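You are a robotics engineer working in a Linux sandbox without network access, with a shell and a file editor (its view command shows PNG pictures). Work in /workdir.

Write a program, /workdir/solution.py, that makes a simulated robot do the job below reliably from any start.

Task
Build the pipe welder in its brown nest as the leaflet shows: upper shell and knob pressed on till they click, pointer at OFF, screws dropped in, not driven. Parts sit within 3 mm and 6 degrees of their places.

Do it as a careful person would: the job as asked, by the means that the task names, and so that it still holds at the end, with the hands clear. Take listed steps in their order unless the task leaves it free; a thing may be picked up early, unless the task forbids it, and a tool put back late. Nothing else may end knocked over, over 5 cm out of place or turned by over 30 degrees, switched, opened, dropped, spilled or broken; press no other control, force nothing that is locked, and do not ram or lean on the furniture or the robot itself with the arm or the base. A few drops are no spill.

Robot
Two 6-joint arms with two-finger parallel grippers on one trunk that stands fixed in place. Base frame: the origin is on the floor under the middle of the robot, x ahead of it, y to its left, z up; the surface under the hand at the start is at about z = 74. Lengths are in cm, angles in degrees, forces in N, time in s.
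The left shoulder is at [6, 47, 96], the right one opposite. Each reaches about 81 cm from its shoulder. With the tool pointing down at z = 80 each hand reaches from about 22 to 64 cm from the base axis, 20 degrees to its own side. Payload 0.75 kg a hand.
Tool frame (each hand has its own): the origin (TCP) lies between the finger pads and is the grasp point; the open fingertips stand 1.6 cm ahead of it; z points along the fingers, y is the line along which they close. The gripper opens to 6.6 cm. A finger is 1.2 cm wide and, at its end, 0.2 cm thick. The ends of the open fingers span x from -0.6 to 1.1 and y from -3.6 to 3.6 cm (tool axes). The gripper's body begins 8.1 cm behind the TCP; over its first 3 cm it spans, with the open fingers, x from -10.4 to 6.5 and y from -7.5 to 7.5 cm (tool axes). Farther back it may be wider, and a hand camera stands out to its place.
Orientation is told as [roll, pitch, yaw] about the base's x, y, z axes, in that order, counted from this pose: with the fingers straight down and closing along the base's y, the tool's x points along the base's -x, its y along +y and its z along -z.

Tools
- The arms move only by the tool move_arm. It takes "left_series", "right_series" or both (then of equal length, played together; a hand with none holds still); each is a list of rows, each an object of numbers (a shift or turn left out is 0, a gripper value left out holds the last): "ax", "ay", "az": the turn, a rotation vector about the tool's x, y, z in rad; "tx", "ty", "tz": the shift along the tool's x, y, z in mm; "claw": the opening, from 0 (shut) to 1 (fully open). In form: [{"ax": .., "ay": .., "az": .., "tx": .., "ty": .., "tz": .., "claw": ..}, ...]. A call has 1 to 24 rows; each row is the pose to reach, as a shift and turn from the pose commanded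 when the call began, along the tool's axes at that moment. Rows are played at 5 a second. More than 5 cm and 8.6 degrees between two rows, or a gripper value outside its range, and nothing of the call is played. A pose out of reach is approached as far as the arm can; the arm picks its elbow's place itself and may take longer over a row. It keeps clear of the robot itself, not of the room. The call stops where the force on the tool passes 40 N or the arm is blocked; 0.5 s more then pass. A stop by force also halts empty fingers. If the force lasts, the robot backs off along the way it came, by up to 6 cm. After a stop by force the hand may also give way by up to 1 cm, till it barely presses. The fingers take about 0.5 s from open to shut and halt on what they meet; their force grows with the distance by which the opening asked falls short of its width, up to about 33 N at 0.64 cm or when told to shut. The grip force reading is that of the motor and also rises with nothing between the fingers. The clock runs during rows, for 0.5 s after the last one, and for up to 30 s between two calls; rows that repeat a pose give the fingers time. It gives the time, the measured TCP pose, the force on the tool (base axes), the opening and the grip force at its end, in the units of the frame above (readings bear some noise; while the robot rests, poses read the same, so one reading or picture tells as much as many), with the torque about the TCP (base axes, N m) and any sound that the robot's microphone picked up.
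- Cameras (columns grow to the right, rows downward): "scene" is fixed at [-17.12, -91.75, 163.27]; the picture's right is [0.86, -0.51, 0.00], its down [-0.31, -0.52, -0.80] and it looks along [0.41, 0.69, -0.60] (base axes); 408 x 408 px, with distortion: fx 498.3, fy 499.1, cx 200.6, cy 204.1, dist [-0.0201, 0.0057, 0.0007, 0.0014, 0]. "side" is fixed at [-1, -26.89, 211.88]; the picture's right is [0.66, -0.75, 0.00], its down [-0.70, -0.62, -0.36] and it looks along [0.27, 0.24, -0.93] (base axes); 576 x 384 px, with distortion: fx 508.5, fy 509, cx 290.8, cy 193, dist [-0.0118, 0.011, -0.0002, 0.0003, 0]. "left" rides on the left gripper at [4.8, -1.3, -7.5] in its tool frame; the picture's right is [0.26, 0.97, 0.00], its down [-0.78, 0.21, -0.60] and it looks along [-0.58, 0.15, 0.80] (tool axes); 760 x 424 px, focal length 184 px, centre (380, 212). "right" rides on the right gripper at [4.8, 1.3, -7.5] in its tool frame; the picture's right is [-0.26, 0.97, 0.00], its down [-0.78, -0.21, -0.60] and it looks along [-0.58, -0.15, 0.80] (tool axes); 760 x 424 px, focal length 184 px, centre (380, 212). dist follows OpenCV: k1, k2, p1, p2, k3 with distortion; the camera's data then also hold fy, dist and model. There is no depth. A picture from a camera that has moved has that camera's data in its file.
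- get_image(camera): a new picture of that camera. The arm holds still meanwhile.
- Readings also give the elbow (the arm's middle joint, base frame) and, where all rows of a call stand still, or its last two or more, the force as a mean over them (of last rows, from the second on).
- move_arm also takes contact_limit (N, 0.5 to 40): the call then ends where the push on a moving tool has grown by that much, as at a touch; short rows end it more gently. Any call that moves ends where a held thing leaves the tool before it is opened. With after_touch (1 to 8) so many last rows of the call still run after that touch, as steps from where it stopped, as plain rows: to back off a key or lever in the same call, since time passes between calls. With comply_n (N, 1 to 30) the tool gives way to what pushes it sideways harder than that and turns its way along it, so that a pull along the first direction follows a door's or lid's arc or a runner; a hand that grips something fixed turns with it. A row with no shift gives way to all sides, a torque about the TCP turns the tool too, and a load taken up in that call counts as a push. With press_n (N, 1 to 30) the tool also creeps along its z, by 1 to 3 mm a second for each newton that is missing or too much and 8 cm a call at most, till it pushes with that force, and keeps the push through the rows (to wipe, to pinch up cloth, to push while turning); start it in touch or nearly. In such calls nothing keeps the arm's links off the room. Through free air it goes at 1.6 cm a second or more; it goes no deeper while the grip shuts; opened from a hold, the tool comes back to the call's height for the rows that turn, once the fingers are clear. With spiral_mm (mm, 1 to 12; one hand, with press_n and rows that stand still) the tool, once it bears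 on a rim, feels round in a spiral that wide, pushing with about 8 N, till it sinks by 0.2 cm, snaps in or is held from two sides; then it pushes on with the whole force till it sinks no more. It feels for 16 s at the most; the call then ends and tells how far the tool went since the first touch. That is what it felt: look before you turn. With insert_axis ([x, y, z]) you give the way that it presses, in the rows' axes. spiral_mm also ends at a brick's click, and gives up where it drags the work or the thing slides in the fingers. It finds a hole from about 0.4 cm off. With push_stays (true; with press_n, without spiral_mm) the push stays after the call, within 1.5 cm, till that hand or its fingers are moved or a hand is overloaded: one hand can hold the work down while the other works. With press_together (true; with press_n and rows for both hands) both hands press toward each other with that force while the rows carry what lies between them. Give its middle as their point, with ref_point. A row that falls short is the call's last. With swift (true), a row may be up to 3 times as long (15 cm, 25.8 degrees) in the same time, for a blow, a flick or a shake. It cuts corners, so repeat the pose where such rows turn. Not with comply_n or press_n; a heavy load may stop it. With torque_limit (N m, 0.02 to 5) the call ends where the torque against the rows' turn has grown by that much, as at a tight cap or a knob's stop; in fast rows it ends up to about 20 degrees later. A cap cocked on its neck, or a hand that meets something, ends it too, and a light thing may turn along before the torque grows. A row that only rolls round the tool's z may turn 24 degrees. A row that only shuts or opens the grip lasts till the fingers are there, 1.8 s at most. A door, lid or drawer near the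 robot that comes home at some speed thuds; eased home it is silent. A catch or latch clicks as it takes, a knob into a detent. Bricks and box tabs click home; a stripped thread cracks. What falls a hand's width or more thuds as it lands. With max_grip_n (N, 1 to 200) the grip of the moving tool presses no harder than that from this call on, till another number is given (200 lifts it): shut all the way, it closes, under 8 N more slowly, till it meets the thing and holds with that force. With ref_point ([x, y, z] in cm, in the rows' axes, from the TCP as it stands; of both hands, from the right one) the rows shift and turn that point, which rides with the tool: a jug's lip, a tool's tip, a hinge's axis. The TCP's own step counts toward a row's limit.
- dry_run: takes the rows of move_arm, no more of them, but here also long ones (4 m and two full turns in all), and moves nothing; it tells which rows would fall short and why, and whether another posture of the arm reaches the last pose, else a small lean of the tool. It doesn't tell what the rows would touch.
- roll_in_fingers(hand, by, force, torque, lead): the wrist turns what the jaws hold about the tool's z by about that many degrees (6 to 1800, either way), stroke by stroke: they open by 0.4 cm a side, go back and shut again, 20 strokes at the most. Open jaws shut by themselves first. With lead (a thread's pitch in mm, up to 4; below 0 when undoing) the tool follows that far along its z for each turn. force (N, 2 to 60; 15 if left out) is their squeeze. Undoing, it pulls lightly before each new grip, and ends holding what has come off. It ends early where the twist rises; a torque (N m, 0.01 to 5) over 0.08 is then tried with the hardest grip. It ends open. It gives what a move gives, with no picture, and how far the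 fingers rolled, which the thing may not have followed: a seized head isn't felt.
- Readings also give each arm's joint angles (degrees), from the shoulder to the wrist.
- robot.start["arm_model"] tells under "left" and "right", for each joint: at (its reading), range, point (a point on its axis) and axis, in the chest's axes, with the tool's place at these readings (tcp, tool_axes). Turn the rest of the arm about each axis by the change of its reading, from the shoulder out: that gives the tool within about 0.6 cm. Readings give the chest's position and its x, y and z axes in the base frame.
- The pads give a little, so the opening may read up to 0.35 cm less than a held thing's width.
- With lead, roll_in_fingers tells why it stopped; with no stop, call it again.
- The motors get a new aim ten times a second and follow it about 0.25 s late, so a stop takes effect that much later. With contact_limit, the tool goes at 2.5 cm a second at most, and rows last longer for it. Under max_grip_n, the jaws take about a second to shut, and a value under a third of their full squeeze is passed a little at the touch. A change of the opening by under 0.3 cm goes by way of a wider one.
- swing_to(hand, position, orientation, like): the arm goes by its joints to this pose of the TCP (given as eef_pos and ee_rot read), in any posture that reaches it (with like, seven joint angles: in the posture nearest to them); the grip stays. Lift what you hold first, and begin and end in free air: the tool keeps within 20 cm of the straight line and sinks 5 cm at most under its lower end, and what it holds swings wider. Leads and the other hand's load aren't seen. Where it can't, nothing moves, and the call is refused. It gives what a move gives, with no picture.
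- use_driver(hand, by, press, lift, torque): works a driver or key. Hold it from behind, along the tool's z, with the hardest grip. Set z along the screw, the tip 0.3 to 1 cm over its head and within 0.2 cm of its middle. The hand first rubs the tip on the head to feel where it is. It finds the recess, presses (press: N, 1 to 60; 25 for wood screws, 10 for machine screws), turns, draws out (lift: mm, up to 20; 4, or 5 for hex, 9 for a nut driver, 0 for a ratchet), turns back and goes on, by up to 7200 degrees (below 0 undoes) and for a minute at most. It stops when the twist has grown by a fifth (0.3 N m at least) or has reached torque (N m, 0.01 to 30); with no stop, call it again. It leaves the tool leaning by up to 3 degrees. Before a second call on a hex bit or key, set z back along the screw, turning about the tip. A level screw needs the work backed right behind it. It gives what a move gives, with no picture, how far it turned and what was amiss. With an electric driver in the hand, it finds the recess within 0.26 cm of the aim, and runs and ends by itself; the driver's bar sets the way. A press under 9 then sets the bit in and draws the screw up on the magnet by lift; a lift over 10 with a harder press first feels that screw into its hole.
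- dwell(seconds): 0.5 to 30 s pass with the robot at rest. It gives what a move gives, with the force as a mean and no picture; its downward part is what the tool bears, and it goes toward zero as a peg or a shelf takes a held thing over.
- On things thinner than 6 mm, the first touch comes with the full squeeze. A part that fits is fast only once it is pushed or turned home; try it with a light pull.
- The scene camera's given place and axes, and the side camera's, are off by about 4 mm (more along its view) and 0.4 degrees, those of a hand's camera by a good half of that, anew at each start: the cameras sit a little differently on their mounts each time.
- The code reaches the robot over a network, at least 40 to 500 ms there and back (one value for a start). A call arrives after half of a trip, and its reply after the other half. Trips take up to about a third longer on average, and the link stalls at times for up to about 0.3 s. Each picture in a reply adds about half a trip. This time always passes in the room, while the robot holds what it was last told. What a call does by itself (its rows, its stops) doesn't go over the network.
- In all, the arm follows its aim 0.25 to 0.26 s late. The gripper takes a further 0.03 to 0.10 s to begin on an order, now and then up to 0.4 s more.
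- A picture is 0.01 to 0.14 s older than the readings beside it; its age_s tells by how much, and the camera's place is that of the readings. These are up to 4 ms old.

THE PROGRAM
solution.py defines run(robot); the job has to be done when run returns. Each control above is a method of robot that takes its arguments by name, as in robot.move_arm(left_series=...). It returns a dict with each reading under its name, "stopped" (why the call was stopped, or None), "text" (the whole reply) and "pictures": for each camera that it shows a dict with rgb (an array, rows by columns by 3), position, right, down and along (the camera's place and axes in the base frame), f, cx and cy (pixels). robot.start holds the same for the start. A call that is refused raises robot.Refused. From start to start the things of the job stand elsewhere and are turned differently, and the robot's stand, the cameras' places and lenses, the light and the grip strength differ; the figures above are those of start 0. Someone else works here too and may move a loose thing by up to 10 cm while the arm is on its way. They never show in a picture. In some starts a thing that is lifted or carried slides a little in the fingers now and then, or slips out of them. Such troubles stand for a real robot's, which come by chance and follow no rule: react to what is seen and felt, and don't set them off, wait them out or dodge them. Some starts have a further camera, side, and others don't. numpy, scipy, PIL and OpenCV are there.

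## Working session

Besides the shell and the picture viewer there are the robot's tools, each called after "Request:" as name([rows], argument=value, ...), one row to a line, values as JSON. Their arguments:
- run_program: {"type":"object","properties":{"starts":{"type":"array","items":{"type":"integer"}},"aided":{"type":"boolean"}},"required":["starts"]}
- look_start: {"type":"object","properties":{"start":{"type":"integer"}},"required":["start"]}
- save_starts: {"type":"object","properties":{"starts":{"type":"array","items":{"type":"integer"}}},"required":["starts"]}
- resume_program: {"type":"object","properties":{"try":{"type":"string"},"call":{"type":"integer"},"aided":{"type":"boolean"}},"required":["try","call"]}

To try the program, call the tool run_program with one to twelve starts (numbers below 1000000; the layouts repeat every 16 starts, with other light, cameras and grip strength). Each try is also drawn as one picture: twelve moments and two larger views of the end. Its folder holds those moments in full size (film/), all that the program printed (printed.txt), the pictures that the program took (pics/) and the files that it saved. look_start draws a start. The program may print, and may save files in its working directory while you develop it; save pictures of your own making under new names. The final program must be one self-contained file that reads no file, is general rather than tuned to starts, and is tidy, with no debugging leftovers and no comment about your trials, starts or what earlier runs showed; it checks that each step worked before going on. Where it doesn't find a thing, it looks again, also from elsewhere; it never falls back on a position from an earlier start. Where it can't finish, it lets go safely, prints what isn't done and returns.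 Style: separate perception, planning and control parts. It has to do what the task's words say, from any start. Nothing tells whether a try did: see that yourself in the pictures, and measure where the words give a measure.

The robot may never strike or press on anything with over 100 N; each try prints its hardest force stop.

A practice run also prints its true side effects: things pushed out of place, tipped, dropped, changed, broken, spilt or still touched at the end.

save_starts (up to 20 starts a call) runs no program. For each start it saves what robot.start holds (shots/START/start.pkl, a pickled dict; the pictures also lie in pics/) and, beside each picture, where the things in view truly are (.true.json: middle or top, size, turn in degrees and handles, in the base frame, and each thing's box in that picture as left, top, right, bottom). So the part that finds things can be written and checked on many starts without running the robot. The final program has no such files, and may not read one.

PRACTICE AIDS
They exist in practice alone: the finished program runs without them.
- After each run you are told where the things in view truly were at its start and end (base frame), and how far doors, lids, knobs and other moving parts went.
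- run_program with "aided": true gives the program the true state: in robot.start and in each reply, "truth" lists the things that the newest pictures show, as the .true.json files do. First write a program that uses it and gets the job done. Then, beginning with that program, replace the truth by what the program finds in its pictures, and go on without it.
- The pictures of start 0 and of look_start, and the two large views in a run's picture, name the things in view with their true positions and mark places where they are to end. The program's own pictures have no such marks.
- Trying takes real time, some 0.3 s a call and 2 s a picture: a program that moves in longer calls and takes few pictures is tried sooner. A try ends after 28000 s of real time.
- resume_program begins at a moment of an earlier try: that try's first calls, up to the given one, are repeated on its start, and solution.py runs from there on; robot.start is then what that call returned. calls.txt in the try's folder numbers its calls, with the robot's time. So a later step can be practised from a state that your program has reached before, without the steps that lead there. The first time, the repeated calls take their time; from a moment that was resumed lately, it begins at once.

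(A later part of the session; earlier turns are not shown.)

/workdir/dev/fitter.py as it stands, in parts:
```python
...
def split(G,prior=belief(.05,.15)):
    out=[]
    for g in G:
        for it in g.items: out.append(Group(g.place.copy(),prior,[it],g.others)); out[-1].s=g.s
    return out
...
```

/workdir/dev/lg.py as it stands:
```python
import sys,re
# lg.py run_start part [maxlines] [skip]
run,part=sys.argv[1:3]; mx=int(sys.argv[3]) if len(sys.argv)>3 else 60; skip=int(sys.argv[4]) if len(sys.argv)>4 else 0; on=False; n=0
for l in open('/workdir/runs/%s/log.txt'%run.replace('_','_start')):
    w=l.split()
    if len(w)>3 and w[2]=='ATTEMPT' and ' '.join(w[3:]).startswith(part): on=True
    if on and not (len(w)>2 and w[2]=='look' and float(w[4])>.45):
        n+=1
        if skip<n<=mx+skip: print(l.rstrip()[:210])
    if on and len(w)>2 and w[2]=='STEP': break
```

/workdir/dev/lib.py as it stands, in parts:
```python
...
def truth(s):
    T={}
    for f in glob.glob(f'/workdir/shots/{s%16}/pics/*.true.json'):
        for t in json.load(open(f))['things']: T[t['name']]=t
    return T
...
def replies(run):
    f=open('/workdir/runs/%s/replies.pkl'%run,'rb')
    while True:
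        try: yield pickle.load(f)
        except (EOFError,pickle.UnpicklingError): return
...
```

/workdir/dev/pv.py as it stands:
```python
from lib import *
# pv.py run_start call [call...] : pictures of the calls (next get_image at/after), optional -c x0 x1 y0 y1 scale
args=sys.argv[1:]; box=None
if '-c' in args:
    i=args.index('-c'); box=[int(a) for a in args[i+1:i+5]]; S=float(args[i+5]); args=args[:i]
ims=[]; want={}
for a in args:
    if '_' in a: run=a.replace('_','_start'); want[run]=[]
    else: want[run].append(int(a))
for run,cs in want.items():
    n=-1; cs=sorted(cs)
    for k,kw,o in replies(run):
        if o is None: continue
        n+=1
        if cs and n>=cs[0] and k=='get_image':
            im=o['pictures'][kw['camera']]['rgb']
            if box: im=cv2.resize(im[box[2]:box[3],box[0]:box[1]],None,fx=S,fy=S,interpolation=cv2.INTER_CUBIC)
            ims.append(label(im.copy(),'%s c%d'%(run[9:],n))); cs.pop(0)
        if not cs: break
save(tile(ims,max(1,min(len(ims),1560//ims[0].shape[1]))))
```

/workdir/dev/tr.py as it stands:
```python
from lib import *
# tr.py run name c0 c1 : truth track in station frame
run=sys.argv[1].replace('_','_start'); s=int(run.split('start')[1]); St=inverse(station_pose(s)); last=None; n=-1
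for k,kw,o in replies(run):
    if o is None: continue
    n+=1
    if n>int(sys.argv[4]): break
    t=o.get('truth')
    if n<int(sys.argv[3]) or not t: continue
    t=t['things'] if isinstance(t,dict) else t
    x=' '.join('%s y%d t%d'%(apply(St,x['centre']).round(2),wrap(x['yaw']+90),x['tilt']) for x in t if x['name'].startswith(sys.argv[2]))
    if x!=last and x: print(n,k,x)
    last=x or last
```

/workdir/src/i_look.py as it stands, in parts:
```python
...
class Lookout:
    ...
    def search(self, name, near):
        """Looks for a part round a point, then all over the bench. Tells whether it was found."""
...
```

View /workdir/v/a.png

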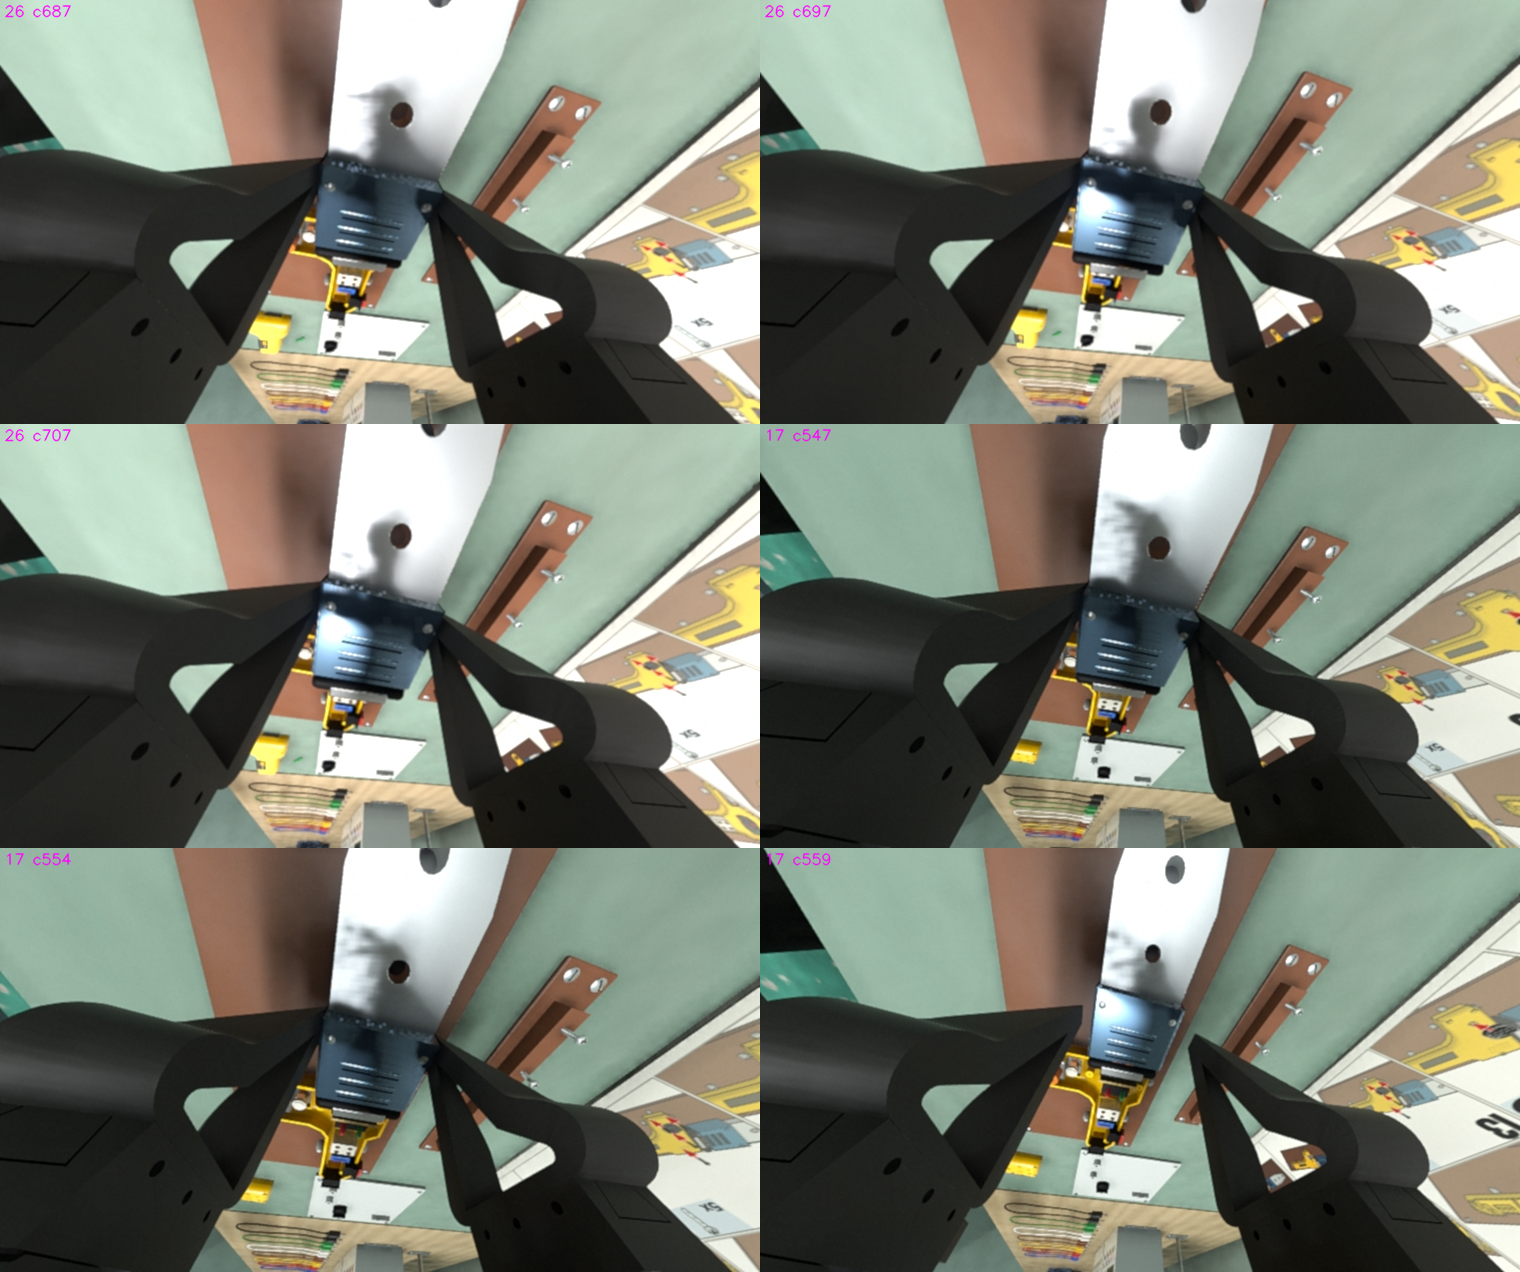

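```bash
cd /workdir; grep -h -B3 -A1 STOPPED runs/024_start16/log.txt runs/024_start17/log.txt | cut -c1-200; cd dev; python tr.py 024_16 lower 30 75 | head -24; python - <<'EOF'
from lib import *
for run in ('024_start16','024_start17'):
    n=-1
    for k,kw,o in replies(run):
        if o is None: continue
        n+=1
        if o.get('stopped'):
            h='left' if 'left_series' in kw else 'right'
            print(run,n,len(kw[h+'_series']),o['text'][:700]); 
EOF
```

```text
201 c96 grip lower shell [-0.11 0.13 0.16] 3.50 24.10 
203 c98 look right 0.80 665 [-0.0 0.1 -0.1|0.0 -0.0 -0.0] 
203 c98 held lower shell 0.50 1148 [0.1 -0.1 0.1|-0.3 -0.0 -0.2] #20
206 c99 STOPPED stopped in row 8 (right hand): the held thing left the tool; the commanded pose is now the measured one 
206 c99 MISHAP stopped in row 8 (right hand): the held thing left the tool; the commanded pose is now the measured one 
--
1265 c698 look left 0.52 704 [-0.2 -0.0 -0.0|-0.0 0.0 0.0] 
1265 c698 measure screw 2 0.47 42 [0.1 -0.0 0.0|0.0 0.0 0.0] #178
1275 c703 grip screw 2 [-0.04 0.07 -0.09] 0.50 10.70 
1277 c704 STOPPED stopped in row 7 (left hand): the held thing left the tool; the commanded pose is now the measured one 
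1277 c704 MISHAP stopped in row 7 (left hand): the held thing left the tool; the commanded pose is now the measured one 
30 get_image [-32.4 -12.    0.9] y-2 t0
62 move_arm [-32.4 -11.9   0.9] y-3 t0
63 move_arm [-32.2 -12.    4.4] y-3 t0
64 get_image [-32.2 -12.1   4.5] y-3 t0
65 move_arm [8.2 0.1 3.9] y-1 t0
67 move_arm [8.4 0.4 3.3] y0 t0
68 move_arm [8.2 0.  2.6] y1 t3
69 move_arm [ 8.3 -0.1  3.2] y1 t6
70 move_arm [8.1 0.  2.7] y1 t6
71 move_arm [8.1 0.1 2.5] y1 t5
73 move_arm [ 8.1 -0.1  3.2] y1 t4
75 move_arm [ 7.9 -0.3  6.4] y1 t4
024_start16 99 9 clock: 206.1
left_eef_pos: [27.67, 45.26, 100.05]
left_ee_rot: [1.5, -1.6, -1.0]
left_contact_force: [1.3, 0.4, 1.1]
left_moment: [0.07, 0.15, 0.01]
left_finger_gap: 6.61
left_grip_force: 0.0
left_joint angles: [6.1, -27.0, 0.0, 127.4, -1.7, 78.1, 5.3]
left_elbow: [-2.2, 47.89, 125.42]
right_eef_pos: [46.61, -6.41, 82.68]
right_ee_rot: [-2.0, -13.2, 93.0]
right_contact_force: [-2.7, -1.6, -2.1]
right_moment: [0.15, -0.08, -0.05]
right_finger_gap: 0.0
right_grip_force: 19.3
right_joint angles: [41.9, 46.2, 0.0, 64.0, 10.3, 60.3, -55.3]
right_elbow: [25.21, -29.8, 112.49]
right joints allow a turn about the tool's z of: [230.0, -120.0]
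chest position: [0.01, 0.01, 95.99]
chest axes: [[1.0, 0.0
024_start17 704 7 clock: 1277.9
left_eef_pos: [52.8, 0.82, 81.04]
left_ee_rot: [1.7, -23.3, -48.0]
left_contact_force: [-0.8, 1.5, 1.4]
left_moment: [0.13, 0.12, 0.03]
left_finger_gap: 0.14
left_grip_force: 0.1
left_joint angles: [44.8, 58.6, 0.0, 45.2, -0.6, 52.9, -2.6]
left_elbow: [26.38, 26.79, 106.48]
right_eef_pos: [27.59, -44.66, 99.72]
right_ee_rot: [3.7, 0.0, 5.3]
right_contact_force: [-0.2, -0.8, -0.3]
right_moment: [0.04, -0.02, -0.01]
right_finger_gap: 2.46
right_grip_force: 0.0
right_joint angles: [2.8, -25.7, 0.0, 127.2, 3.7, 78.8, -3.3]
right_elbow: [-1.72, -47.38, 125.59]
left joints allow a turn about the tool's z of: [170.0, -170.0]
chest position: [0.0, -0.0, 96.0]
chest axes: [[1.0, 0.0, 0.
```

```bash
cd /workdir; grep -h "held .*\[" runs/024_start*/log.txt | python -c "
import sys,re
for l in sys.stdin:
    m=re.search(r'held (\D+) ([\d.]+) (\d+) \[(.*)\|(.*)\]',l)
    if not m: continue
    d=list(map(float,m[4].split())); r=list(map(float,m[5].split()))
    if (max(map(abs,d))>2.0 or max(map(abs,r))>5) and 'heater' not in m[1] and 'green' not in m[1]: print(l.strip()[:100])
" | head -50
```

```text
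1083 c533 held terminal block 0.52 93 [3.5 0.2 -4.6|-0.1 35.9 0.3] #124
1107 c547 held terminal block 0.62 45 [0.7 -0.0 -4.1|0.0 32.6 -0.0] #130
1538 c786 held pointer knob 0.28 94 [-7.6 0.1 -0.7|0.1 -22.0 0.2] #184
146 c65 held lower shell 0.53 1133 [-3.0 -0.2 -1.3|-1.2 0.4 1.7] #14
267 c136 held red indicator 0.49 21 [-1.4 0.0 0.3|-0.0 -6.1 -0.0] #30
485 c260 held dial thermostat 0.50 245 [-2.5 -0.2 1.5|0.5 -8.2 0.2] #66
874 c464 held rocker switch 0.36 94 [-2.2 0.0 -1.3|0.1 -0.4 -0.2] #120
889 c474 held rocker switch 0.34 93 [0.6 -0.0 0.1|0.1 5.8 -0.2] #125
197 c87 held red indicator 0.33 38 [5.7 0.1 -1.0|-0.1 16.5 0.0] #21
219 c100 held red indicator 0.23 21 [-5.7 -0.2 1.0|0.4 -16.7 -0.1] #24
852 c384 held shaft bush 0.23 48 [-2.3 0.0 -1.1|0.1 -24.6 0.0] #78
492 c268 held mica shield 0.36 57 [3.0 0.3 0.2|-0.8 5.5 -0.1] #56
514 c281 held mica shield 0.38 54 [-2.4 0.1 0.2|-0.2 -6.1 -0.1] #59
749 c429 held terminal block 0.46 101 [-1.8 0.0 -1.0|0.9 -10.6 0.2] #103
751 c431 held terminal block 0.54 105 [1.8 -0.0 0.8|-0.3 9.7 0.2] #105
903 c520 held blue capacitor 0.49 37 [2.6 0.0 -4.6|-0.1 29.8 0.1] #122
986 c568 held blue capacitor 0.39 50 [2.1 0.2 0.2|-0.6 9.1 0.4] #136
995 c573 held blue capacitor 0.36 50 [2.8 0.1 -0.6|-0.3 15.6 0.1] #138
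1007 c580 held blue capacitor 0.35 49 [-3.7 0.2 0.8|-0.4 -18.4 0.3] #139
1243 c719 held terminal block 0.64 54 [0.1 -0.1 -1.6|1.0 15.2 0.4] #191
1286 c740 held terminal block 0.35 65 [0.3 -0.0 0.4|0.0 -5.7 0.1] #195
1491 c832 held blue capacitor 0.30 57 [3.0 -0.2 -1.1|0.2 13.7 -0.0] #212
1504 c839 held blue capacitor 0.33 55 [1.2 -0.7 -2.1|1.1 8.6 -1.1] #214
1516 c846 held blue capacitor 0.32 52 [0.6 -0.3 -1.2|0.4 6.0 -0.3] #216
1529 c853 held blue capacitor 0.31 45 [3.9 0.1 -4.5|0.0 28.9 0.6] #218
1588 c883 held blue capacitor 0.31 51 [1.9 0.2 -0.1|-0.5 6.0 0.0] #225
1600 c890 held blue capacitor 0.33 53 [-1.7 -0.1 -0.1|-0.1 -7.4 -0.2] #227
1708 c954 held blue capacitor 0.33 57 [1.8 -0.0 -0.5|0.1 6.5 0.1] #247
1807 c1008 held blue capacitor 0.33 60 [3.5 -0.0 -1.3|-0.4 14.9 -0.6] #262
1843 c1029 held blue capacitor 0.32 53 [-3.2 -0.3 -0.6|0.6 -7.9 -0.3] #268
1855 c1036 held blue capacitor 0.32 56 [2.4 -0.1 0.2|0.3 6.1 0.1] #270
1868 c1043 held blue capacitor 0.35 50 [-5.3 -0.2 -0.4|0.6 -16.4 -0.2] #272
1880 c1050 held blue capacitor 0.32 57 [7.3 0.1 -0.1|-0.0 28.6 0.5] #274
1890 c1055 held blue capacitor 0.32 54 [-4.3 0.3 0.8|-0.7 -15.8 0.4] #276
1968 c1097 held blue capacitor 0.35 63 [3.9 0.1 -1.4|-0.7 15.6 -0.3] #287
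2003 c1118 held blue capacitor 0.29 58 [-1.0 -0.2 0.1|0.4 -5.5 -0.1] #293
2054 c1148 held blue capacitor 0.41 58 [2.2 -0.4 -1.5|0.8 9.4 -0.6] #303
2066 c1155 held blue capacitor 0.35 57 [1.6 -0.1 -1.7|0.1 9.4 -0.2] #305
2124 c1184 held blue capacitor 0.33 52 [-2.7 -0.2 -1.0|-0.0 -8.3 -0.3] #312
2160 c1205 held blue capacitor 0.26 51 [1.7 0.1 -0.5|-0.6 8.2 0.1] #318
2174 c1214 held blue capacitor 0.33 54 [2.4 -0.3 -0.4|0.4 6.3 -0.6] #321
2196 c1227 held blue capacitor 0.23 48 [-2.5 -0.1 -0.7|0.1 -6.0 -0.2] #324
2198 c1229 held blue capacitor 0.25 53 [2.4 -0.1 -0.2|0.0 8.4 -0.3] #326
2211 c1237 held blue capacitor 0.36 54 [1.7 -0.2 -0.7|0.6 7.4 -0.2] #328
2239 c1254 held blue capacitor 0.33 52 [-2.9 -0.2 0.3|0.6 -14.4 -0.3] #334
2308 c1289 held blue capacitor 0.18 51 [-0.8 -0.4 -1.5|0.8 6.8 -0.8] #343
2366 c1319 held blue capacitor 0.12 64 [8.7 -0.2 -2.0|0.3 28.8 -0.4] #349
2376 c1326 held blue capacitor 0.31 45 [3.1 0.3 -7.2|0.1 29.3 0.8] #352
142 c66 held lower shell 0.39 1156 [-3.2 -0.2 -0.4|-0.5 0.3 1.7] #14
696 c326 held mica shield 0.51 60 [-2.3 -0.0 0.0|-0.0 -3.9 -0.4] #67
```

```bash
cd /workdir; ls runs | sed 's/_start.*//' | uniq -c | tr '\n' ' '; echo; grep -H -B2 "STOPPED.*held thing" runs/0{1,2}*/log.txt | grep -v "^--" | cut -c6-140 | tail -60; cat runs/024_start16/printed.txt | tail -5; ls runs/024_start16
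```

```text
      1 002       1 003       1 004       1 005       1 006       3 007       2 008       1 009       2 010       2 011       8 012       3 013       2 014       2 015       2 016       2 017       4 018       1 019       1 020       8 021       8 022       6 023       8 024 
018_start14/log.txt-568 c336 look right 0.52 560 [0.0 -0.0 0.2|-0.0 -0.0 -0.0] 
018_start14/log.txt-568 c336 held shaft bush 0.53 50 [0.0 0.0 -0.0|0.1 0.0 -0.0] #53
018_start14/log.txt:571 c338 STOPPED stopped in row 5 (right hand): the held thing left the tool; the commanded pose is now the measure
020_start8/log.txt-1071 c184 rest screw 1 0.47 34 [0.0 0.1 0.0|-0.1 0.0 0.0] #48
020_start8/log.txt-1076 c187 grip screw 1 [-0.03 0.03 0.01] 0.44 33.40 
020_start8/log.txt:1078 c188 STOPPED stopped in row 7 (right hand): the held thing left the tool; the commanded pose is now the measure
023_start12/log.txt-87 c54 screw 0.53 d6 
023_start12/log.txt-87 c54 in (-0.1 -1.1 -2.4 F3) 0.19 [-0.11 0.01 1.71] 
023_start12/log.txt:90 c57 STOPPED stopped in row 1 (right hand): the held thing left the tool; the commanded pose is now the measured 
023_start15/log.txt-43 c22 look right 0.59 625 [-0.0 -0.0 -0.2|0.0 0.0 -0.0] 
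023_start15/log.txt-43 c22 MISHAP the screw 2 slipped out 
023_start15/log.txt:44 c23 STOPPED stopped in row 1 (right hand): the held thing left the tool; the commanded pose is now the measured 
023_start4/log.txt-371 c250 screw 0.44 d38 
023_start4/log.txt-371 c250 in (-0.5 0.2 -3.8 F3) 0.41 [0.02 0.05 1.57] 
023_start4/log.txt:376 c253 STOPPED stopped in row 3 (right hand): the held thing left the tool; the commanded pose is now the measured
023_start7/log.txt-35 c17 measure screw 2 0.37 47 [0.1 -0.1 -0.0|0.0 0.0 0.0] #2
023_start7/log.txt-41 c20 grip screw 2 [-0.01 0.01 0.02] 0.47 11.20 
023_start7/log.txt:43 c21 STOPPED stopped in row 7 (right hand): the held thing left the tool; the commanded pose is now the measured o
024_start16/log.txt-203 c98 look right 0.80 665 [-0.0 0.1 -0.1|0.0 -0.0 -0.0] 
024_start16/log.txt-203 c98 held lower shell 0.50 1148 [0.1 -0.1 0.1|-0.3 -0.0 -0.2] #20
024_start16/log.txt:206 c99 STOPPED stopped in row 8 (right hand): the held thing left the tool; the commanded pose is now the measured
024_start17/log.txt-1265 c698 measure screw 2 0.47 42 [0.1 -0.0 0.0|0.0 0.0 0.0] #178
024_start17/log.txt-1275 c703 grip screw 2 [-0.04 0.07 -0.09] 0.50 10.70 
024_start17/log.txt:1277 c704 STOPPED stopped in row 7 (left hand): the held thing left the tool; the commanded pose is now the measure
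024_start20/log.txt-768 c443 in (0.6 1.1 -3.6 F2) 5.70 [0.11 -0.06 0.29] 
024_start20/log.txt-772 c446 down (0.4 1.1 -5.4 F8) 
024_start20/log.txt:775 c448 STOPPED stopped in row 7 (right hand): the held thing left the tool; the commanded pose is now the measure
024_start28/log.txt-682 c400 in (-0.0 0.2 -2.4 F2) 5.00 [0.02 0.00 0.41] 
024_start28/log.txt-685 c402 down (-0.8 0.8 -5.5 F8) 
024_start28/log.txt:688 c404 STOPPED stopped in row 7 (right hand): the held thing left the tool; the commanded pose is now the measure
024_start29/log.txt-1296 c618 in (1.0 0.1 -4.8 F2) 2.66 [0.01 -0.10 0.17] 
024_start29/log.txt-1303 c624 down (0.3 0.7 -6.0 F8) 
024_start29/log.txt:1307 c626 STOPPED stopped in row 7 (right hand): the held thing left the tool; the commanded pose is now the measur
bad ['green indicator']
calls.txt
film
film.png
fits
log.txt
pics
printed.txt
replies.pkl
snaps
solution.py
```

```bash
cd /workdir; grep -h "TRUTH lower\|TRUTH heater\|TRUTH upper\|TRUTH pointer" runs/024_start{16,17,26}/log.txt | cut -c1-80; grep -h "TRUTH lower" runs/024_start{19,20,24,28,29}/log.txt; cd dev; python tr.py 024_17 mica 0 20; python - <<'EOF'
from lib import *
print(truth(1)['mica shield']['centre'])
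for k,kw,o in replies('024_start17'):
    t=o['truth']; t=t['things'] if isinstance(t,dict) else t
    print([(x['name'],x['centre']) for x in t if x['name'][:4] in('mica','brow','nest')]); print(t[0]); break
EOF
cd ..; for s in 16 17 26; do python dev/lg.py 024_$s lower 30 | grep -v "measure\|shows\|close\|ATTEMPT" | cut -c1-170| head -14; echo; done
```

```text
278 c139 TRUTH lower shell [-0.01 -0.02 -0.09] yaw 0 tilt 0 
1444 c732 TRUTH heater unit [-0.05 -0.12 0.06] yaw 0 tilt 0 
1509 c772 TRUTH upper shell [0.00 0.01 0.02] yaw 0 tilt 0 
238 c119 TRUTH lower shell [-0.01 -0.02 -0.09] yaw 0 tilt 0 
1042 c559 TRUTH heater unit [0.00 -0.08 0.02] yaw 0 tilt 0 
1155 c631 TRUTH upper shell [0.11 -0.04 0.00] yaw -1 tilt 0 
193 c101 TRUTH lower shell [-0.01 -0.02 -0.09] yaw 1 tilt 0 
2128 c1158 TRUTH heater unit [-0.17 -0.16 0.12] yaw 0 tilt 0 
2205 c1204 TRUTH upper shell [-0.06 0.03 0.04] yaw 1 tilt 0 
174 c77 TRUTH lower shell [-0.01 -0.02 -0.09] yaw 0 tilt 0 
197 c101 TRUTH lower shell [-0.01 -0.02 -0.09] yaw 0 tilt 0 
196 c100 TRUTH lower shell [-0.01 -0.02 -0.09] yaw 0 tilt 0 
206 c106 TRUTH lower shell [-0.01 -0.02 -0.09] yaw 0 tilt 0 
164 c79 TRUTH lower shell [-0.01 -0.02 -0.09] yaw 0 tilt 0 
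0 start [35.  14.2  2. ] y0 t0
[53.4, -38.0, 76.0]
[('mica shield', [53.4, -38.0, 76.0])]
{'name': 'lower shell', 'centre': [31.7, 28.6, 74.9], 'size': [14.1, 11.1, 1.9], 'yaw': -90.0, 'tilt': 0, 'foot_top_z': [74.0, 75.9]}
125 c57 PLAN lower shell left 3.55 -32 0 True 19.38
136 c62 grip lower shell [0.03 0.09 0.01] 3.60 24.20
138 c64 held lower shell 0.56 1113 [-1.4 -0.2 -0.2|-0.6 0.2 1.6] #14
143 c66 held lower shell 0.55 1119 [-0.2 -0.0 -0.0|0.0 0.2 0.2] #15
152 c71 TRY lower shell IN (-0.9 -1.2 3.2 F2) land (-2.1 0.1 -1.6 F2) (-1.6 0.4 -3.1 F4)
152 c72 held lower shell 0.54 1160 [1.4 -0.1 0.8|1.0 4.7 -0.6] #16
152 c72 in (-0.0 0.5 -3.1 F4) 4.69 [0.05 0.00 0.59]
154 c74 held lower shell 0.56 1154 [-0.1 -0.0 0.0|0.1 -0.1 0.0] #17
154 c74 MISHAP the lower shell has turned in the fingers
180 c88 PLAN lower shell right 3.55 16 0 True 10.23
201 c96 grip lower shell [-0.11 0.13 0.16] 3.50 24.10
203 c98 held lower shell 0.50 1148 [0.1 -0.1 0.1|-0.3 -0.0 -0.2] #20
216 c105 PLAN lower shell right 3.55 16 0 True 10.09
220 c107 MISHAP the lower shell isn't where it was

128 c57 PLAN lower shell left 3.55 -38 0 True 22.53
144 c63 grip lower shell [0.01 -0.04 -0.11] 3.70 30.50
146 c65 held lower shell 0.53 1133 [-3.0 -0.2 -1.3|-1.2 0.4 1.7] #14
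151 c67 held lower shell 0.51 1119 [-0.1 0.0 -0.1|-0.1 0.5 0.2] #15
165 c74 TRY lower shell IN (-0.7 0.4 0.2 F2) land (-0.4 0.7 0.0 F2) (-0.5 0.2 -1.6 F3) sweep (0.6 2.6 -0.5 F5) raster (-0.5 0.1 -2.3 F2)
165 c75 held lower shell 0.52 1136 [0.9 -0.1 0.8|0.9 3.3 -0.3] #16
165 c75 in (0.6 0.4 -2.4 F2) 3.70 [0.04 -0.06 0.66]
167 c77 held lower shell 0.54 1137 [-0.0 -0.0 0.0|0.0 -0.0 0.0] #17
175 c81 TRY lower shell IN (-0.9 -0.3 3.0 F2) land (-1.6 0.3 -3.9 F4)
175 c82 held lower shell 0.53 1176 [1.0 -0.1 0.6|0.6 3.1 -0.5] #18
175 c82 in (-0.4 0.5 -3.8 F4) 3.50 [0.05 0.04 0.52]
177 c84 held lower shell 0.51 1168 [-0.0 -0.0 0.0|0.0 -0.3 -0.1] #19
177 c84 MISHAP the lower shell has turned in the fingers
206 c98 PLAN lower shell right 3.55 0 0 True 1.15

121 c57 PLAN lower shell left 3.55 -38 0 True 22.44
140 c64 grip lower shell [-0.00 0.02 -0.05] 3.74 22.00
142 c66 held lower shell 0.39 1156 [-3.2 -0.2 -0.4|-0.5 0.3 1.7] #14
148 c68 held lower shell 0.38 1170 [-0.2 -0.0 -0.0|-0.0 0.4 0.2] #15
156 c73 TRY lower shell IN (0.3 0.7 2.9 F2) land (0.6 0.7 -1.0 F2) (0.7 0.8 -1.8 F2) sweep (1.2 1.7 -2.9 F1)
156 c74 held lower shell 0.39 1158 [0.1 -0.0 0.1|0.1 0.4 0.0] #16
156 c74 in (1.4 1.5 -2.9 F1) 1.26 [0.15 -0.14 0.61]
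159 c76 down (1.7 1.5 -3.3 F11)
160 c78 held lower shell 0.38 1164 [-0.2 -0.0 -0.0|-0.0 -0.3 0.0] #17
168 c82 TRY lower shell IN (3.2 0.8 5.4 F2) land (1.5 1.7 -2.3 F3)
168 c83 held lower shell 0.35 1148 [-0.1 -0.1 0.2|0.2 0.2 0.2] #18
168 c83 in (1.6 1.7 -2.5 F3) 1.46 [0.17 -0.16 0.65]
171 c85 down (1.8 2.1 -3.0 F9)
173 c87 held lower shell 0.43 1149 [-0.4 0.0 -0.2|-0.2 -1.1 0.1] #19
```

```bash
cd /workdir; f(){ python dev/lg.py $1 $2 200 | grep  "PLAN\|TRY\| in \|down\|MISHAP\|TRUTH\|SOUND" | cut -d' ' -f2- | sed 's/TRY [a-z]* [a-z]*//' | cut -c1-150| head -$3; echo; }; f 024_17 upper 16; f 024_29 mica 9; f 024_19 mica 8; f 024_20 terminal 16; f 024_17 terminal 9;  f 024_29 rocker 9
```

```text
c564 PLAN upper shell right 3.55 0 0 True 3.28
c579  IN (0.4 0.0 1.2 F2) land (0.1 0.1 -1.5 F2) (0.0 0.1 -2.2 F3)
c580 in (0.0 0.2 -2.1 F3) 0.87 [0.02 -0.00 0.79]
c587  IN (-0.2 0.7 3.6 F1) land (0.5 -0.1 -2.2 F2) (0.3 1.1 -2.5 F4)
c588 in (0.1 1.0 -2.2 F4) 1.28 [0.10 -0.01 0.78]
c595  IN (-0.4 -0.2 2.1 F1) land (-0.3 -0.5 -2.1 F3) (-0.3 0.2 -2.6 F5)
c596 in (-0.3 0.1 -2.6 F5) 0.47 [0.01 0.03 0.74]
c598 down (-0.6 2.1 -4.1 F12)
c604  IN (0.4 0.1 1.3 F2) land (0.0 0.1 -1.5 F2) (-0.1 0.3 -2.1 F2) sweep (0.2 -1.0 -2.6 F5)
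c605 in (0.2 -1.0 -2.5 F5) 0.52 [-0.10 -0.02 0.75]
c606 down (0.6 -0.0 -4.5 F7)
c610  IN (-0.3 -0.0 1.5 F1) land (0.3 -0.9 -3.0 F1)
c611 in (0.3 -0.9 -2.9 F1) 0.39 [-0.09 -0.03 0.71]
c613 down (-0.9 0.5 -5.3 F8)
c619  IN (0.3 -0.3 2.8 F2) land (0.4 -0.5 -1.9 F1) (0.9 -1.3 -4.1 F2)
c620 in (0.9 -1.3 -4.0 F2) 0.54 [-0.13 -0.09 0.60]

c300 PLAN mica shield right 0.19 -24 0 True 20.35
c315  no (-1.9 0.8 3.1 F3) land (-3.2 1.2 3.0 F8) raster (-0.3 1.0 2.9 F9)
c322  no (1.2 -1.5 3.8 F5) land (0.5 -1.1 3.9 F8) raster (-3.0 2.4 2.0 F7)
c327  no (-0.0 0.8 1.4 F6) land (-0.4 0.9 1.4 F7) raster (-0.6 1.7 1.0 F10)
c334  no (0.6 -0.9 1.7 F4) land (0.2 -0.7 1.6 F6) raster (-0.9 -0.2 0.2 F8)
c342  no (1.7 1.1 1.6 F2) land (-0.3 2.0 1.2 F2) raster (-2.6 -2.8 -1.8 F2) (-2.4 -2.6 -1.9 F1)
c349  no (0.7 -1.2 2.0 F4) land (0.2 -1.0 1.9 F7) raster (-1.3 4.3 2.0 F6)
c356  no (1.3 -1.7 1.3 F4) land (1.2 -1.5 1.1 F6) raster (-1.1 2.2 1.3 F7)
c361  no (0.3 -0.7 2.1 F5) land (-0.0 -0.5 2.0 F6) raster (-0.1 0.2 1.7 F8)

c299 PLAN mica shield right 0.19 24 0 True 18.11
c315  no (0.8 -2.2 -0.2 F3) land (0.5 -1.7 -0.3 F4) raster (-0.9 0.2 -0.7 F9)
c322  no (0.2 0.9 1.9 F1) land (0.2 1.3 1.4 F3) raster (-0.1 0.1 1.3 F6)
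c328  no (0.4 -0.4 1.6 F2) land (-0.2 0.1 1.3 F4) raster (0.6 0.8 1.2 F6)
c335  IN (1.4 0.8 1.2 F2) land (1.2 -0.3 -1.8 F2) raster (0.8 -1.1 -6.3 F0)
c336 in (0.7 -1.6 -6.6 F0) 1.22 [-0.16 -0.07 0.46]
c338 down (0.5 -1.2 -10.4 F3)
c342 TRUTH mica shield [0.09 -0.13 0.03] yaw 1 tilt 0

c362 PLAN terminal block right 1.58 0 0 True 0.78
c378  no (-1.7 0.8 1.1 F6) land (-1.7 0.8 1.1 F6) raster (-1.7 0.6 1.1 F7)
c385  no (0.0 -0.8 0.9 F4) land (-0.2 -0.4 0.8 F8) raster (0.0 -0.4 0.7 F9)
c392  no (-0.7 -1.1 3.4 F2) land (-0.3 -1.3 2.0 F7) raster (-2.6 0.3 1.7 F8)
c399  no (-0.8 -0.1 1.8 F4) land (-1.2 0.3 1.7 F7) raster (-1.1 -0.3 1.7 F8)
c406  no (-1.3 -2.0 4.2 F2) land (-1.3 -1.8 1.9 F6) raster (-2.6 0.7 1.5 F8)
c413  no (-2.2 2.4 2.6 F4) land (-2.2 2.5 2.5 F8) raster (-0.0 -0.7 2.6 F10)
c419  IN (-0.4 -1.6 2.6 F2) land (-0.4 -1.5 1.9 F7) raster (-1.4 -0.6 -3.4 F5)
c420 in (-1.4 -0.1 -3.6 F5) 0.82 [-0.01 0.14 0.29]
c422 down (-1.5 0.3 -3.7 F10)
c428  IN (0.1 0.3 2.2 F7) land (-0.9 0.7 1.5 F7) raster (0.5 -0.6 -1.3 F3) (0.4 -0.6 -3.4 F3)
c429 in (0.3 1.2 -2.3 F3) 13.36 [0.12 -0.03 0.42]
c434  IN (-0.1 -0.8 2.7 F1) land (-0.2 -0.5 -1.2 F1) raster (-1.4 -0.3 -2.9 F6)
c435 in (-1.4 -0.9 -2.9 F6) 4.34 [-0.09 0.14 0.36]
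c437 down (-1.3 -0.7 -2.9 F12)
c442  IN (-0.4 0.4 1.8 F2) land (-1.5 1.3 1.0 F6) raster (0.6 -0.3 -3.1 F2)

c342 PLAN terminal block right 1.58 0 0 True 1.49
c357  no (-1.0 -0.6 3.4 F2) land (-1.0 -0.5 1.1 F7) raster (-1.6 0.6 1.2 F8)
c363  no (0.4 1.2 3.0 F2) land (0.3 1.6 1.1 F6) raster (0.4 0.3 0.9 F5)
c370  no (-0.9 -0.9 2.7 F1) land (-1.4 -0.7 1.9 F8) raster (-3.0 0.7 1.8 F8)
c377  no (-2.3 2.4 3.7 F2) land (-3.1 2.5 2.6 F10) raster (-0.5 0.5 2.3 F12)
c383  IN (0.0 -1.4 1.5 F3) land (-0.1 -1.5 0.2 F2) raster (-0.4 -1.1 -3.1 F1)
c384 in (-0.4 -0.6 -3.2 F1) 0.82 [-0.06 0.04 0.33]
c386 down (-0.9 -0.4 -4.1 F8)
c390 TRUTH terminal block [-0.03 0.02 0.05] yaw 1 tilt 0

c768 PLAN rocker switch right 1.82 8 0 True 8.31
c782  no (-0.7 0.3 2.1 F3) land (0.1 -0.9 -2.0 F2) (-0.1 -0.7 -2.0 F5) sweep (-1.9 1.2 -1.8 F5) raster (-0.8 0.4 -2.0 F6)
c789  no (-0.1 -0.1 1.5 F2) land (-0.2 -0.1 -1.3 F2) (-0.2 0.0 -1.4 F7) sweep (1.9 -1.1 -1.5 F6) raster (-3.3 0.1 -2.0 F6)
c798  no (0.1 0.7 2.2 F2) land (-0.2 0.6 -1.0 F3) (-0.9 1.0 -1.2 F3) sweep (-0.2 -0.2 -1.6 F3) raster (-1.8 1.6 -1.4 F6)
c805  no (0.5 -0.0 2.9 F2) land (0.0 0.4 -0.2 F2) (0.5 0.3 -1.3 F5) sweep (-0.4 -0.0 -1.4 F7) raster (0.2 0.3 -1.5 F5)
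c812  IN (0.5 0.3 2.4 F2) land (0.8 0.1 -1.3 F4) sweep (-1.5 -0.7 -1.7 F4) raster (-0.7 -1.2 -4.0 F2)
c813 in (-0.6 -1.2 -4.0 F2) 0.50 [-0.12 0.06 0.26]
c816 down (-0.6 -1.0 -8.0 F4)
c820 TRUTH rocker switch [-0.17 -0.04 0.00] yaw -1 tilt 0
```

```bash
cd /workdir/dev; python tr.py 024_17 terminal 349 390 | awk '{$2="";printf "%s | ",$0}'; echo; python tr.py 024_20 terminal 370 424 | awk '{$2="";printf "%s | ",$0}'; echo; python tr.py 024_29 mica 308 362 | awk '{$2="";printf "%s | ",$0}'; python lg.py 024_17 terminal 40 | grep "held\|measure" | cut -c1-100 | head -14; python pv.py 024_17 350 359 384 390 024_29 308 317 -c 250 510 90 300 2
```

```text
349  [ 8. -14.6 4.5] y-28 t0 | 350  [7.8 2.3 8.8] y-177 t1 | 351  [7.8 2.5 3.9] y-179 t1 | 353  [7.6 2.8 3.1] y-179 t5 | 354  [7.7 2.5 3.1] y-179 t6 | 355  [7.5 2.7 3.3] y-178 t5 | 356  [7.5 2.7 3.1] y-178 t5 | 357  [7.4 2.8 3.1] y-178 t4 | 358  [7.5 2.7 3.6] y-178 t5 | 359  [7.5 2.7 3.6] y-178 t4 | 360  [7.7 2.6 3. ] y-179 t1 | 361  [7.7 2.8 3.2] y-179 t1 | 362  [7.6 2.8 3. ] y-179 t1 | 363  [7.7 2.7 3. ] y-179 t1 | 364  [7.8 2.5 3.3] y-179 t1 | 365  [7.8 2.5 3.4] y-179 t1 | 366  [7.7 2.6 3.2] y-178 t4 | 367  [7.7 2.8 3.1] y-178 t4 | 368  [7.6 2.7 3.1] y-179 t4 | 370  [7.4 2.8 3. ] y-179 t3 | 371  [7.5 2.6 3.3] y-179 t3 | 373  [7.6 2.9 3.1] y-178 t4 | 374  [7.5 2.9 2.9] y-178 t4 | 375  [7.4 3.1 3.2] y-178 t4 | 376  [7.3 3.1 3.1] y-178 t4 | 377  [7.5 2.9 3. ] y-178 t4 | 378  [7.6 2.7 3.2] y-178 t3 | 380  [7.7 2.9 3.1] y-179 t2 | 381  [7.7 2.7 2.9] y-179 t2 | 382  [7.7 2.7 2.8] y-179 t2 | 383  [7.7 2.7 2.5] y-179 t2 | 385  [7.7 2.7 2.4] y-179 t2 | 386  [7.7 2.8 2.4] y-179 t2 | 387  [7.7 2.7 2.4] y-179 t0 | 
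370  [18.4 9.9 4.4] y-2 t1 | 372  [7.6 2.4 3.6] y0 t1 | 374  [7.8 2.5 3.1] y1 t7 | 375  [7.7 2.5 3.1] y0 t7 | 376  [7.5 2.8 3.1] y1 t6 | 378  [7.5 2.7 3.1] y1 t6 | 379  [7.7 2.6 3.5] y1 t6 | 381  [7.6 2.6 3.1] y0 t0 | 382  [7.6 2.8 3.3] y0 t0 | 383  [7.6 2.5 3. ] y0 t0 | 386  [7.7 2.5 3.5] y0 t1 | 388  [7.8 2.7 3.1] y0 t6 | 389  [7.5 2.7 3.2] y0 t6 | 390  [7.6 2.6 3.2] y0 t6 | 391  [7.6 2.6 3.1] y0 t6 | 392  [7.4 2.7 3.1] y0 t5 | 393  [7.5 2.5 3.4] y0 t6 | 395  [7.6 2.9 3.3] y0 t4 | 396  [7.7 2.8 3.1] y0 t4 | 397  [7.5 2.7 3.1] y0 t4 | 400  [7.6 2.5 3.5] y0 t3 | 402  [7.8 2.5 3.1] y0 t3 | 403  [7.5 2.8 3.1] y0 t3 | 404  [7.5 2.5 3.3] y0 t3 | 405  [7.5 2.6 3. ] y0 t3 | 406  [7.4 2.8 3. ] y0 t2 | 407  [7.6 2.6 3.4] y0 t2 | 408  [7.5 2.6 3.4] y0 t2 | 409  [7.6 3. 3. ] y1 t4 | 410  [7.7 2.7 3.1] y1 t4 | 411  [7.4 3. 3.1] y1 t4 | 413  [7.6 2.7 3. ] y1 t3 | 414  [7.8 2.5 3.3] y1 t3 | 416  [7.9 2.8 3.1] y0 t2 | 417  [7.7 2.7 3. ] y1 t2 | 419  [7.6 2.8 2.4] y1 t2 | 423  [7.7 2.6 3.3] y0 t3 | 
308  [35. 14.2 5.6] y0 t0 | 309  [2.8 2.6 4.5] y-1 t3 | 311  [2.3 3. 3.9] y0 t1 | 312  [2.4 2.8 3.5] y0 t1 | 313  [2.1 2.8 3.9] y0 t1 | 314  [2. 2.9 3.9] y0 t1 | 315  [2.2 2.8 3.9] y0 t0 | 316  [2.4 2.7 4.2] y0 t0 | 318  [2.3 2.6 3.8] y1 t4 | 319  [2.3 2.8 3.8] y0 t5 | 320  [2.3 2.6 4. ] y1 t4 | 321  [2.3 2.7 4. ] y1 t4 | 322  [1.9 3. 3.8] y1 t4 | 323  [2. 2.8 4.1] y1 t4 | 325  [2.3 2.7 3.8] y0 t5 | 326  [2.3 2.7 3.7] y0 t5 | 327  [2.3 2.8 3.7] y0 t6 | 328  [2.3 2.7 4.3] y0 t6 | 330  [2.4 2.5 3.8] y1 t11 | 331  [2.4 2.5 3.7] y1 t11 | 332  [2.4 2.5 3.8] y1 t12 | 333  [2.3 2.5 3.8] y1 t12 | 334  [2.2 2.6 3.6] y2 t12 | 335  [2. 2.6 4.9] y1 t12 | 336  [2. 2.6 4.7] y2 t12 | 337  [1.7 3.1 4.3] y1 t7 | 338  [1.9 3.2 4.3] y1 t8 | 339  [2.2 3.1 4.1] y1 t7 | 340  [1.9 3.2 4.1] y1 t8 | 341  [1.7 2.8 3.7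] y1 t7 | 342  [1.8 2.8 3.7] y1 t7 | 343  [1.8 2.7 4.6] y1 t7 | 345  [2.2 2.9 4. ] y0 t2 | 346  [2.5 2.9 3.8] y0 t2 | 347  [2.4 2.9 3.9] y0 t2 | 348  [2.3 2.9 3.8] y0 t3 | 349  [2.2 3.4 3.8] y0 t4 | 350  [2.3 3.4 4.3] y0 t3 | 352  [2.1 3. 4.1] y1 t7 | 353  [1.9 3.2 4.1] y1 t8 | 354  [2.3 2.7 3.7] y1 t7 | 356  [2.2 3.1 3.8] y1 t9 | 357  [2.3 3. 3.8] y1 t8 | 358  [2.3 3. 3.9] y1 t8 | 359  [2.3 2.9 3.8] y0 t3 | 360  [2.2 3. 3.8] y0 t3 | 361  [2.2 3. 3.8] y0 t4 | 362  [2.3 2.9 4. ] y1 t3 | 635 c344 measure terminal block 0.52 156 [-0.1 0.1 0.0|0.0 0.0 -0.3] #89
643 c349 held terminal block 0.71 109 [-0.1 -0.1 -0.1|0.0 0.4 -0.0] #90
650 c352 measure lower shell 0.56 892 [0.1 0.3 -0.1|0.0 0.0 0.1] #91
650 c352 held terminal block 0.62 109 [0.1 0.1 -1.0|-0.1 -3.0 0.8] #92
663 c359 measure lower shell 0.56 952 [-0.1 0.3 0.0|0.1 0.0 -0.7] #93
663 c359 held terminal block 0.62 109 [0.0 -0.0 -0.1|0.0 0.3 0.0] #94
674 c365 measure lower shell 0.58 859 [-0.3 -0.7 -0.0|0.0 0.0 -0.0] #95
674 c365 held terminal block 0.62 99 [0.9 0.2 -0.7|-0.0 1.4 0.7] #96
687 c372 measure lower shell 0.58 935 [0.7 0.9 0.0|0.0 0.0 0.3] #97
687 c372 held terminal block 0.56 100 [0.9 0.1 -0.6|0.2 1.5 0.3] #98
700 c379 measure lower shell 0.58 923 [-0.5 -1.3 -0.1|0.0 0.0 -0.8] #99
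700 c379 held terminal block 0.54 101 [-0.1 0.0 -0.0|-0.0 -0.2 0.0] #100
709 c384 held terminal block 0.53 101 [-0.5 -0.0 0.0|0.0 -1.5 0.1] #101
717 c390 measure terminal block 0.62 111 [0.0 -0.0 0.6|-0.0 -0.3 0.2] #102
```

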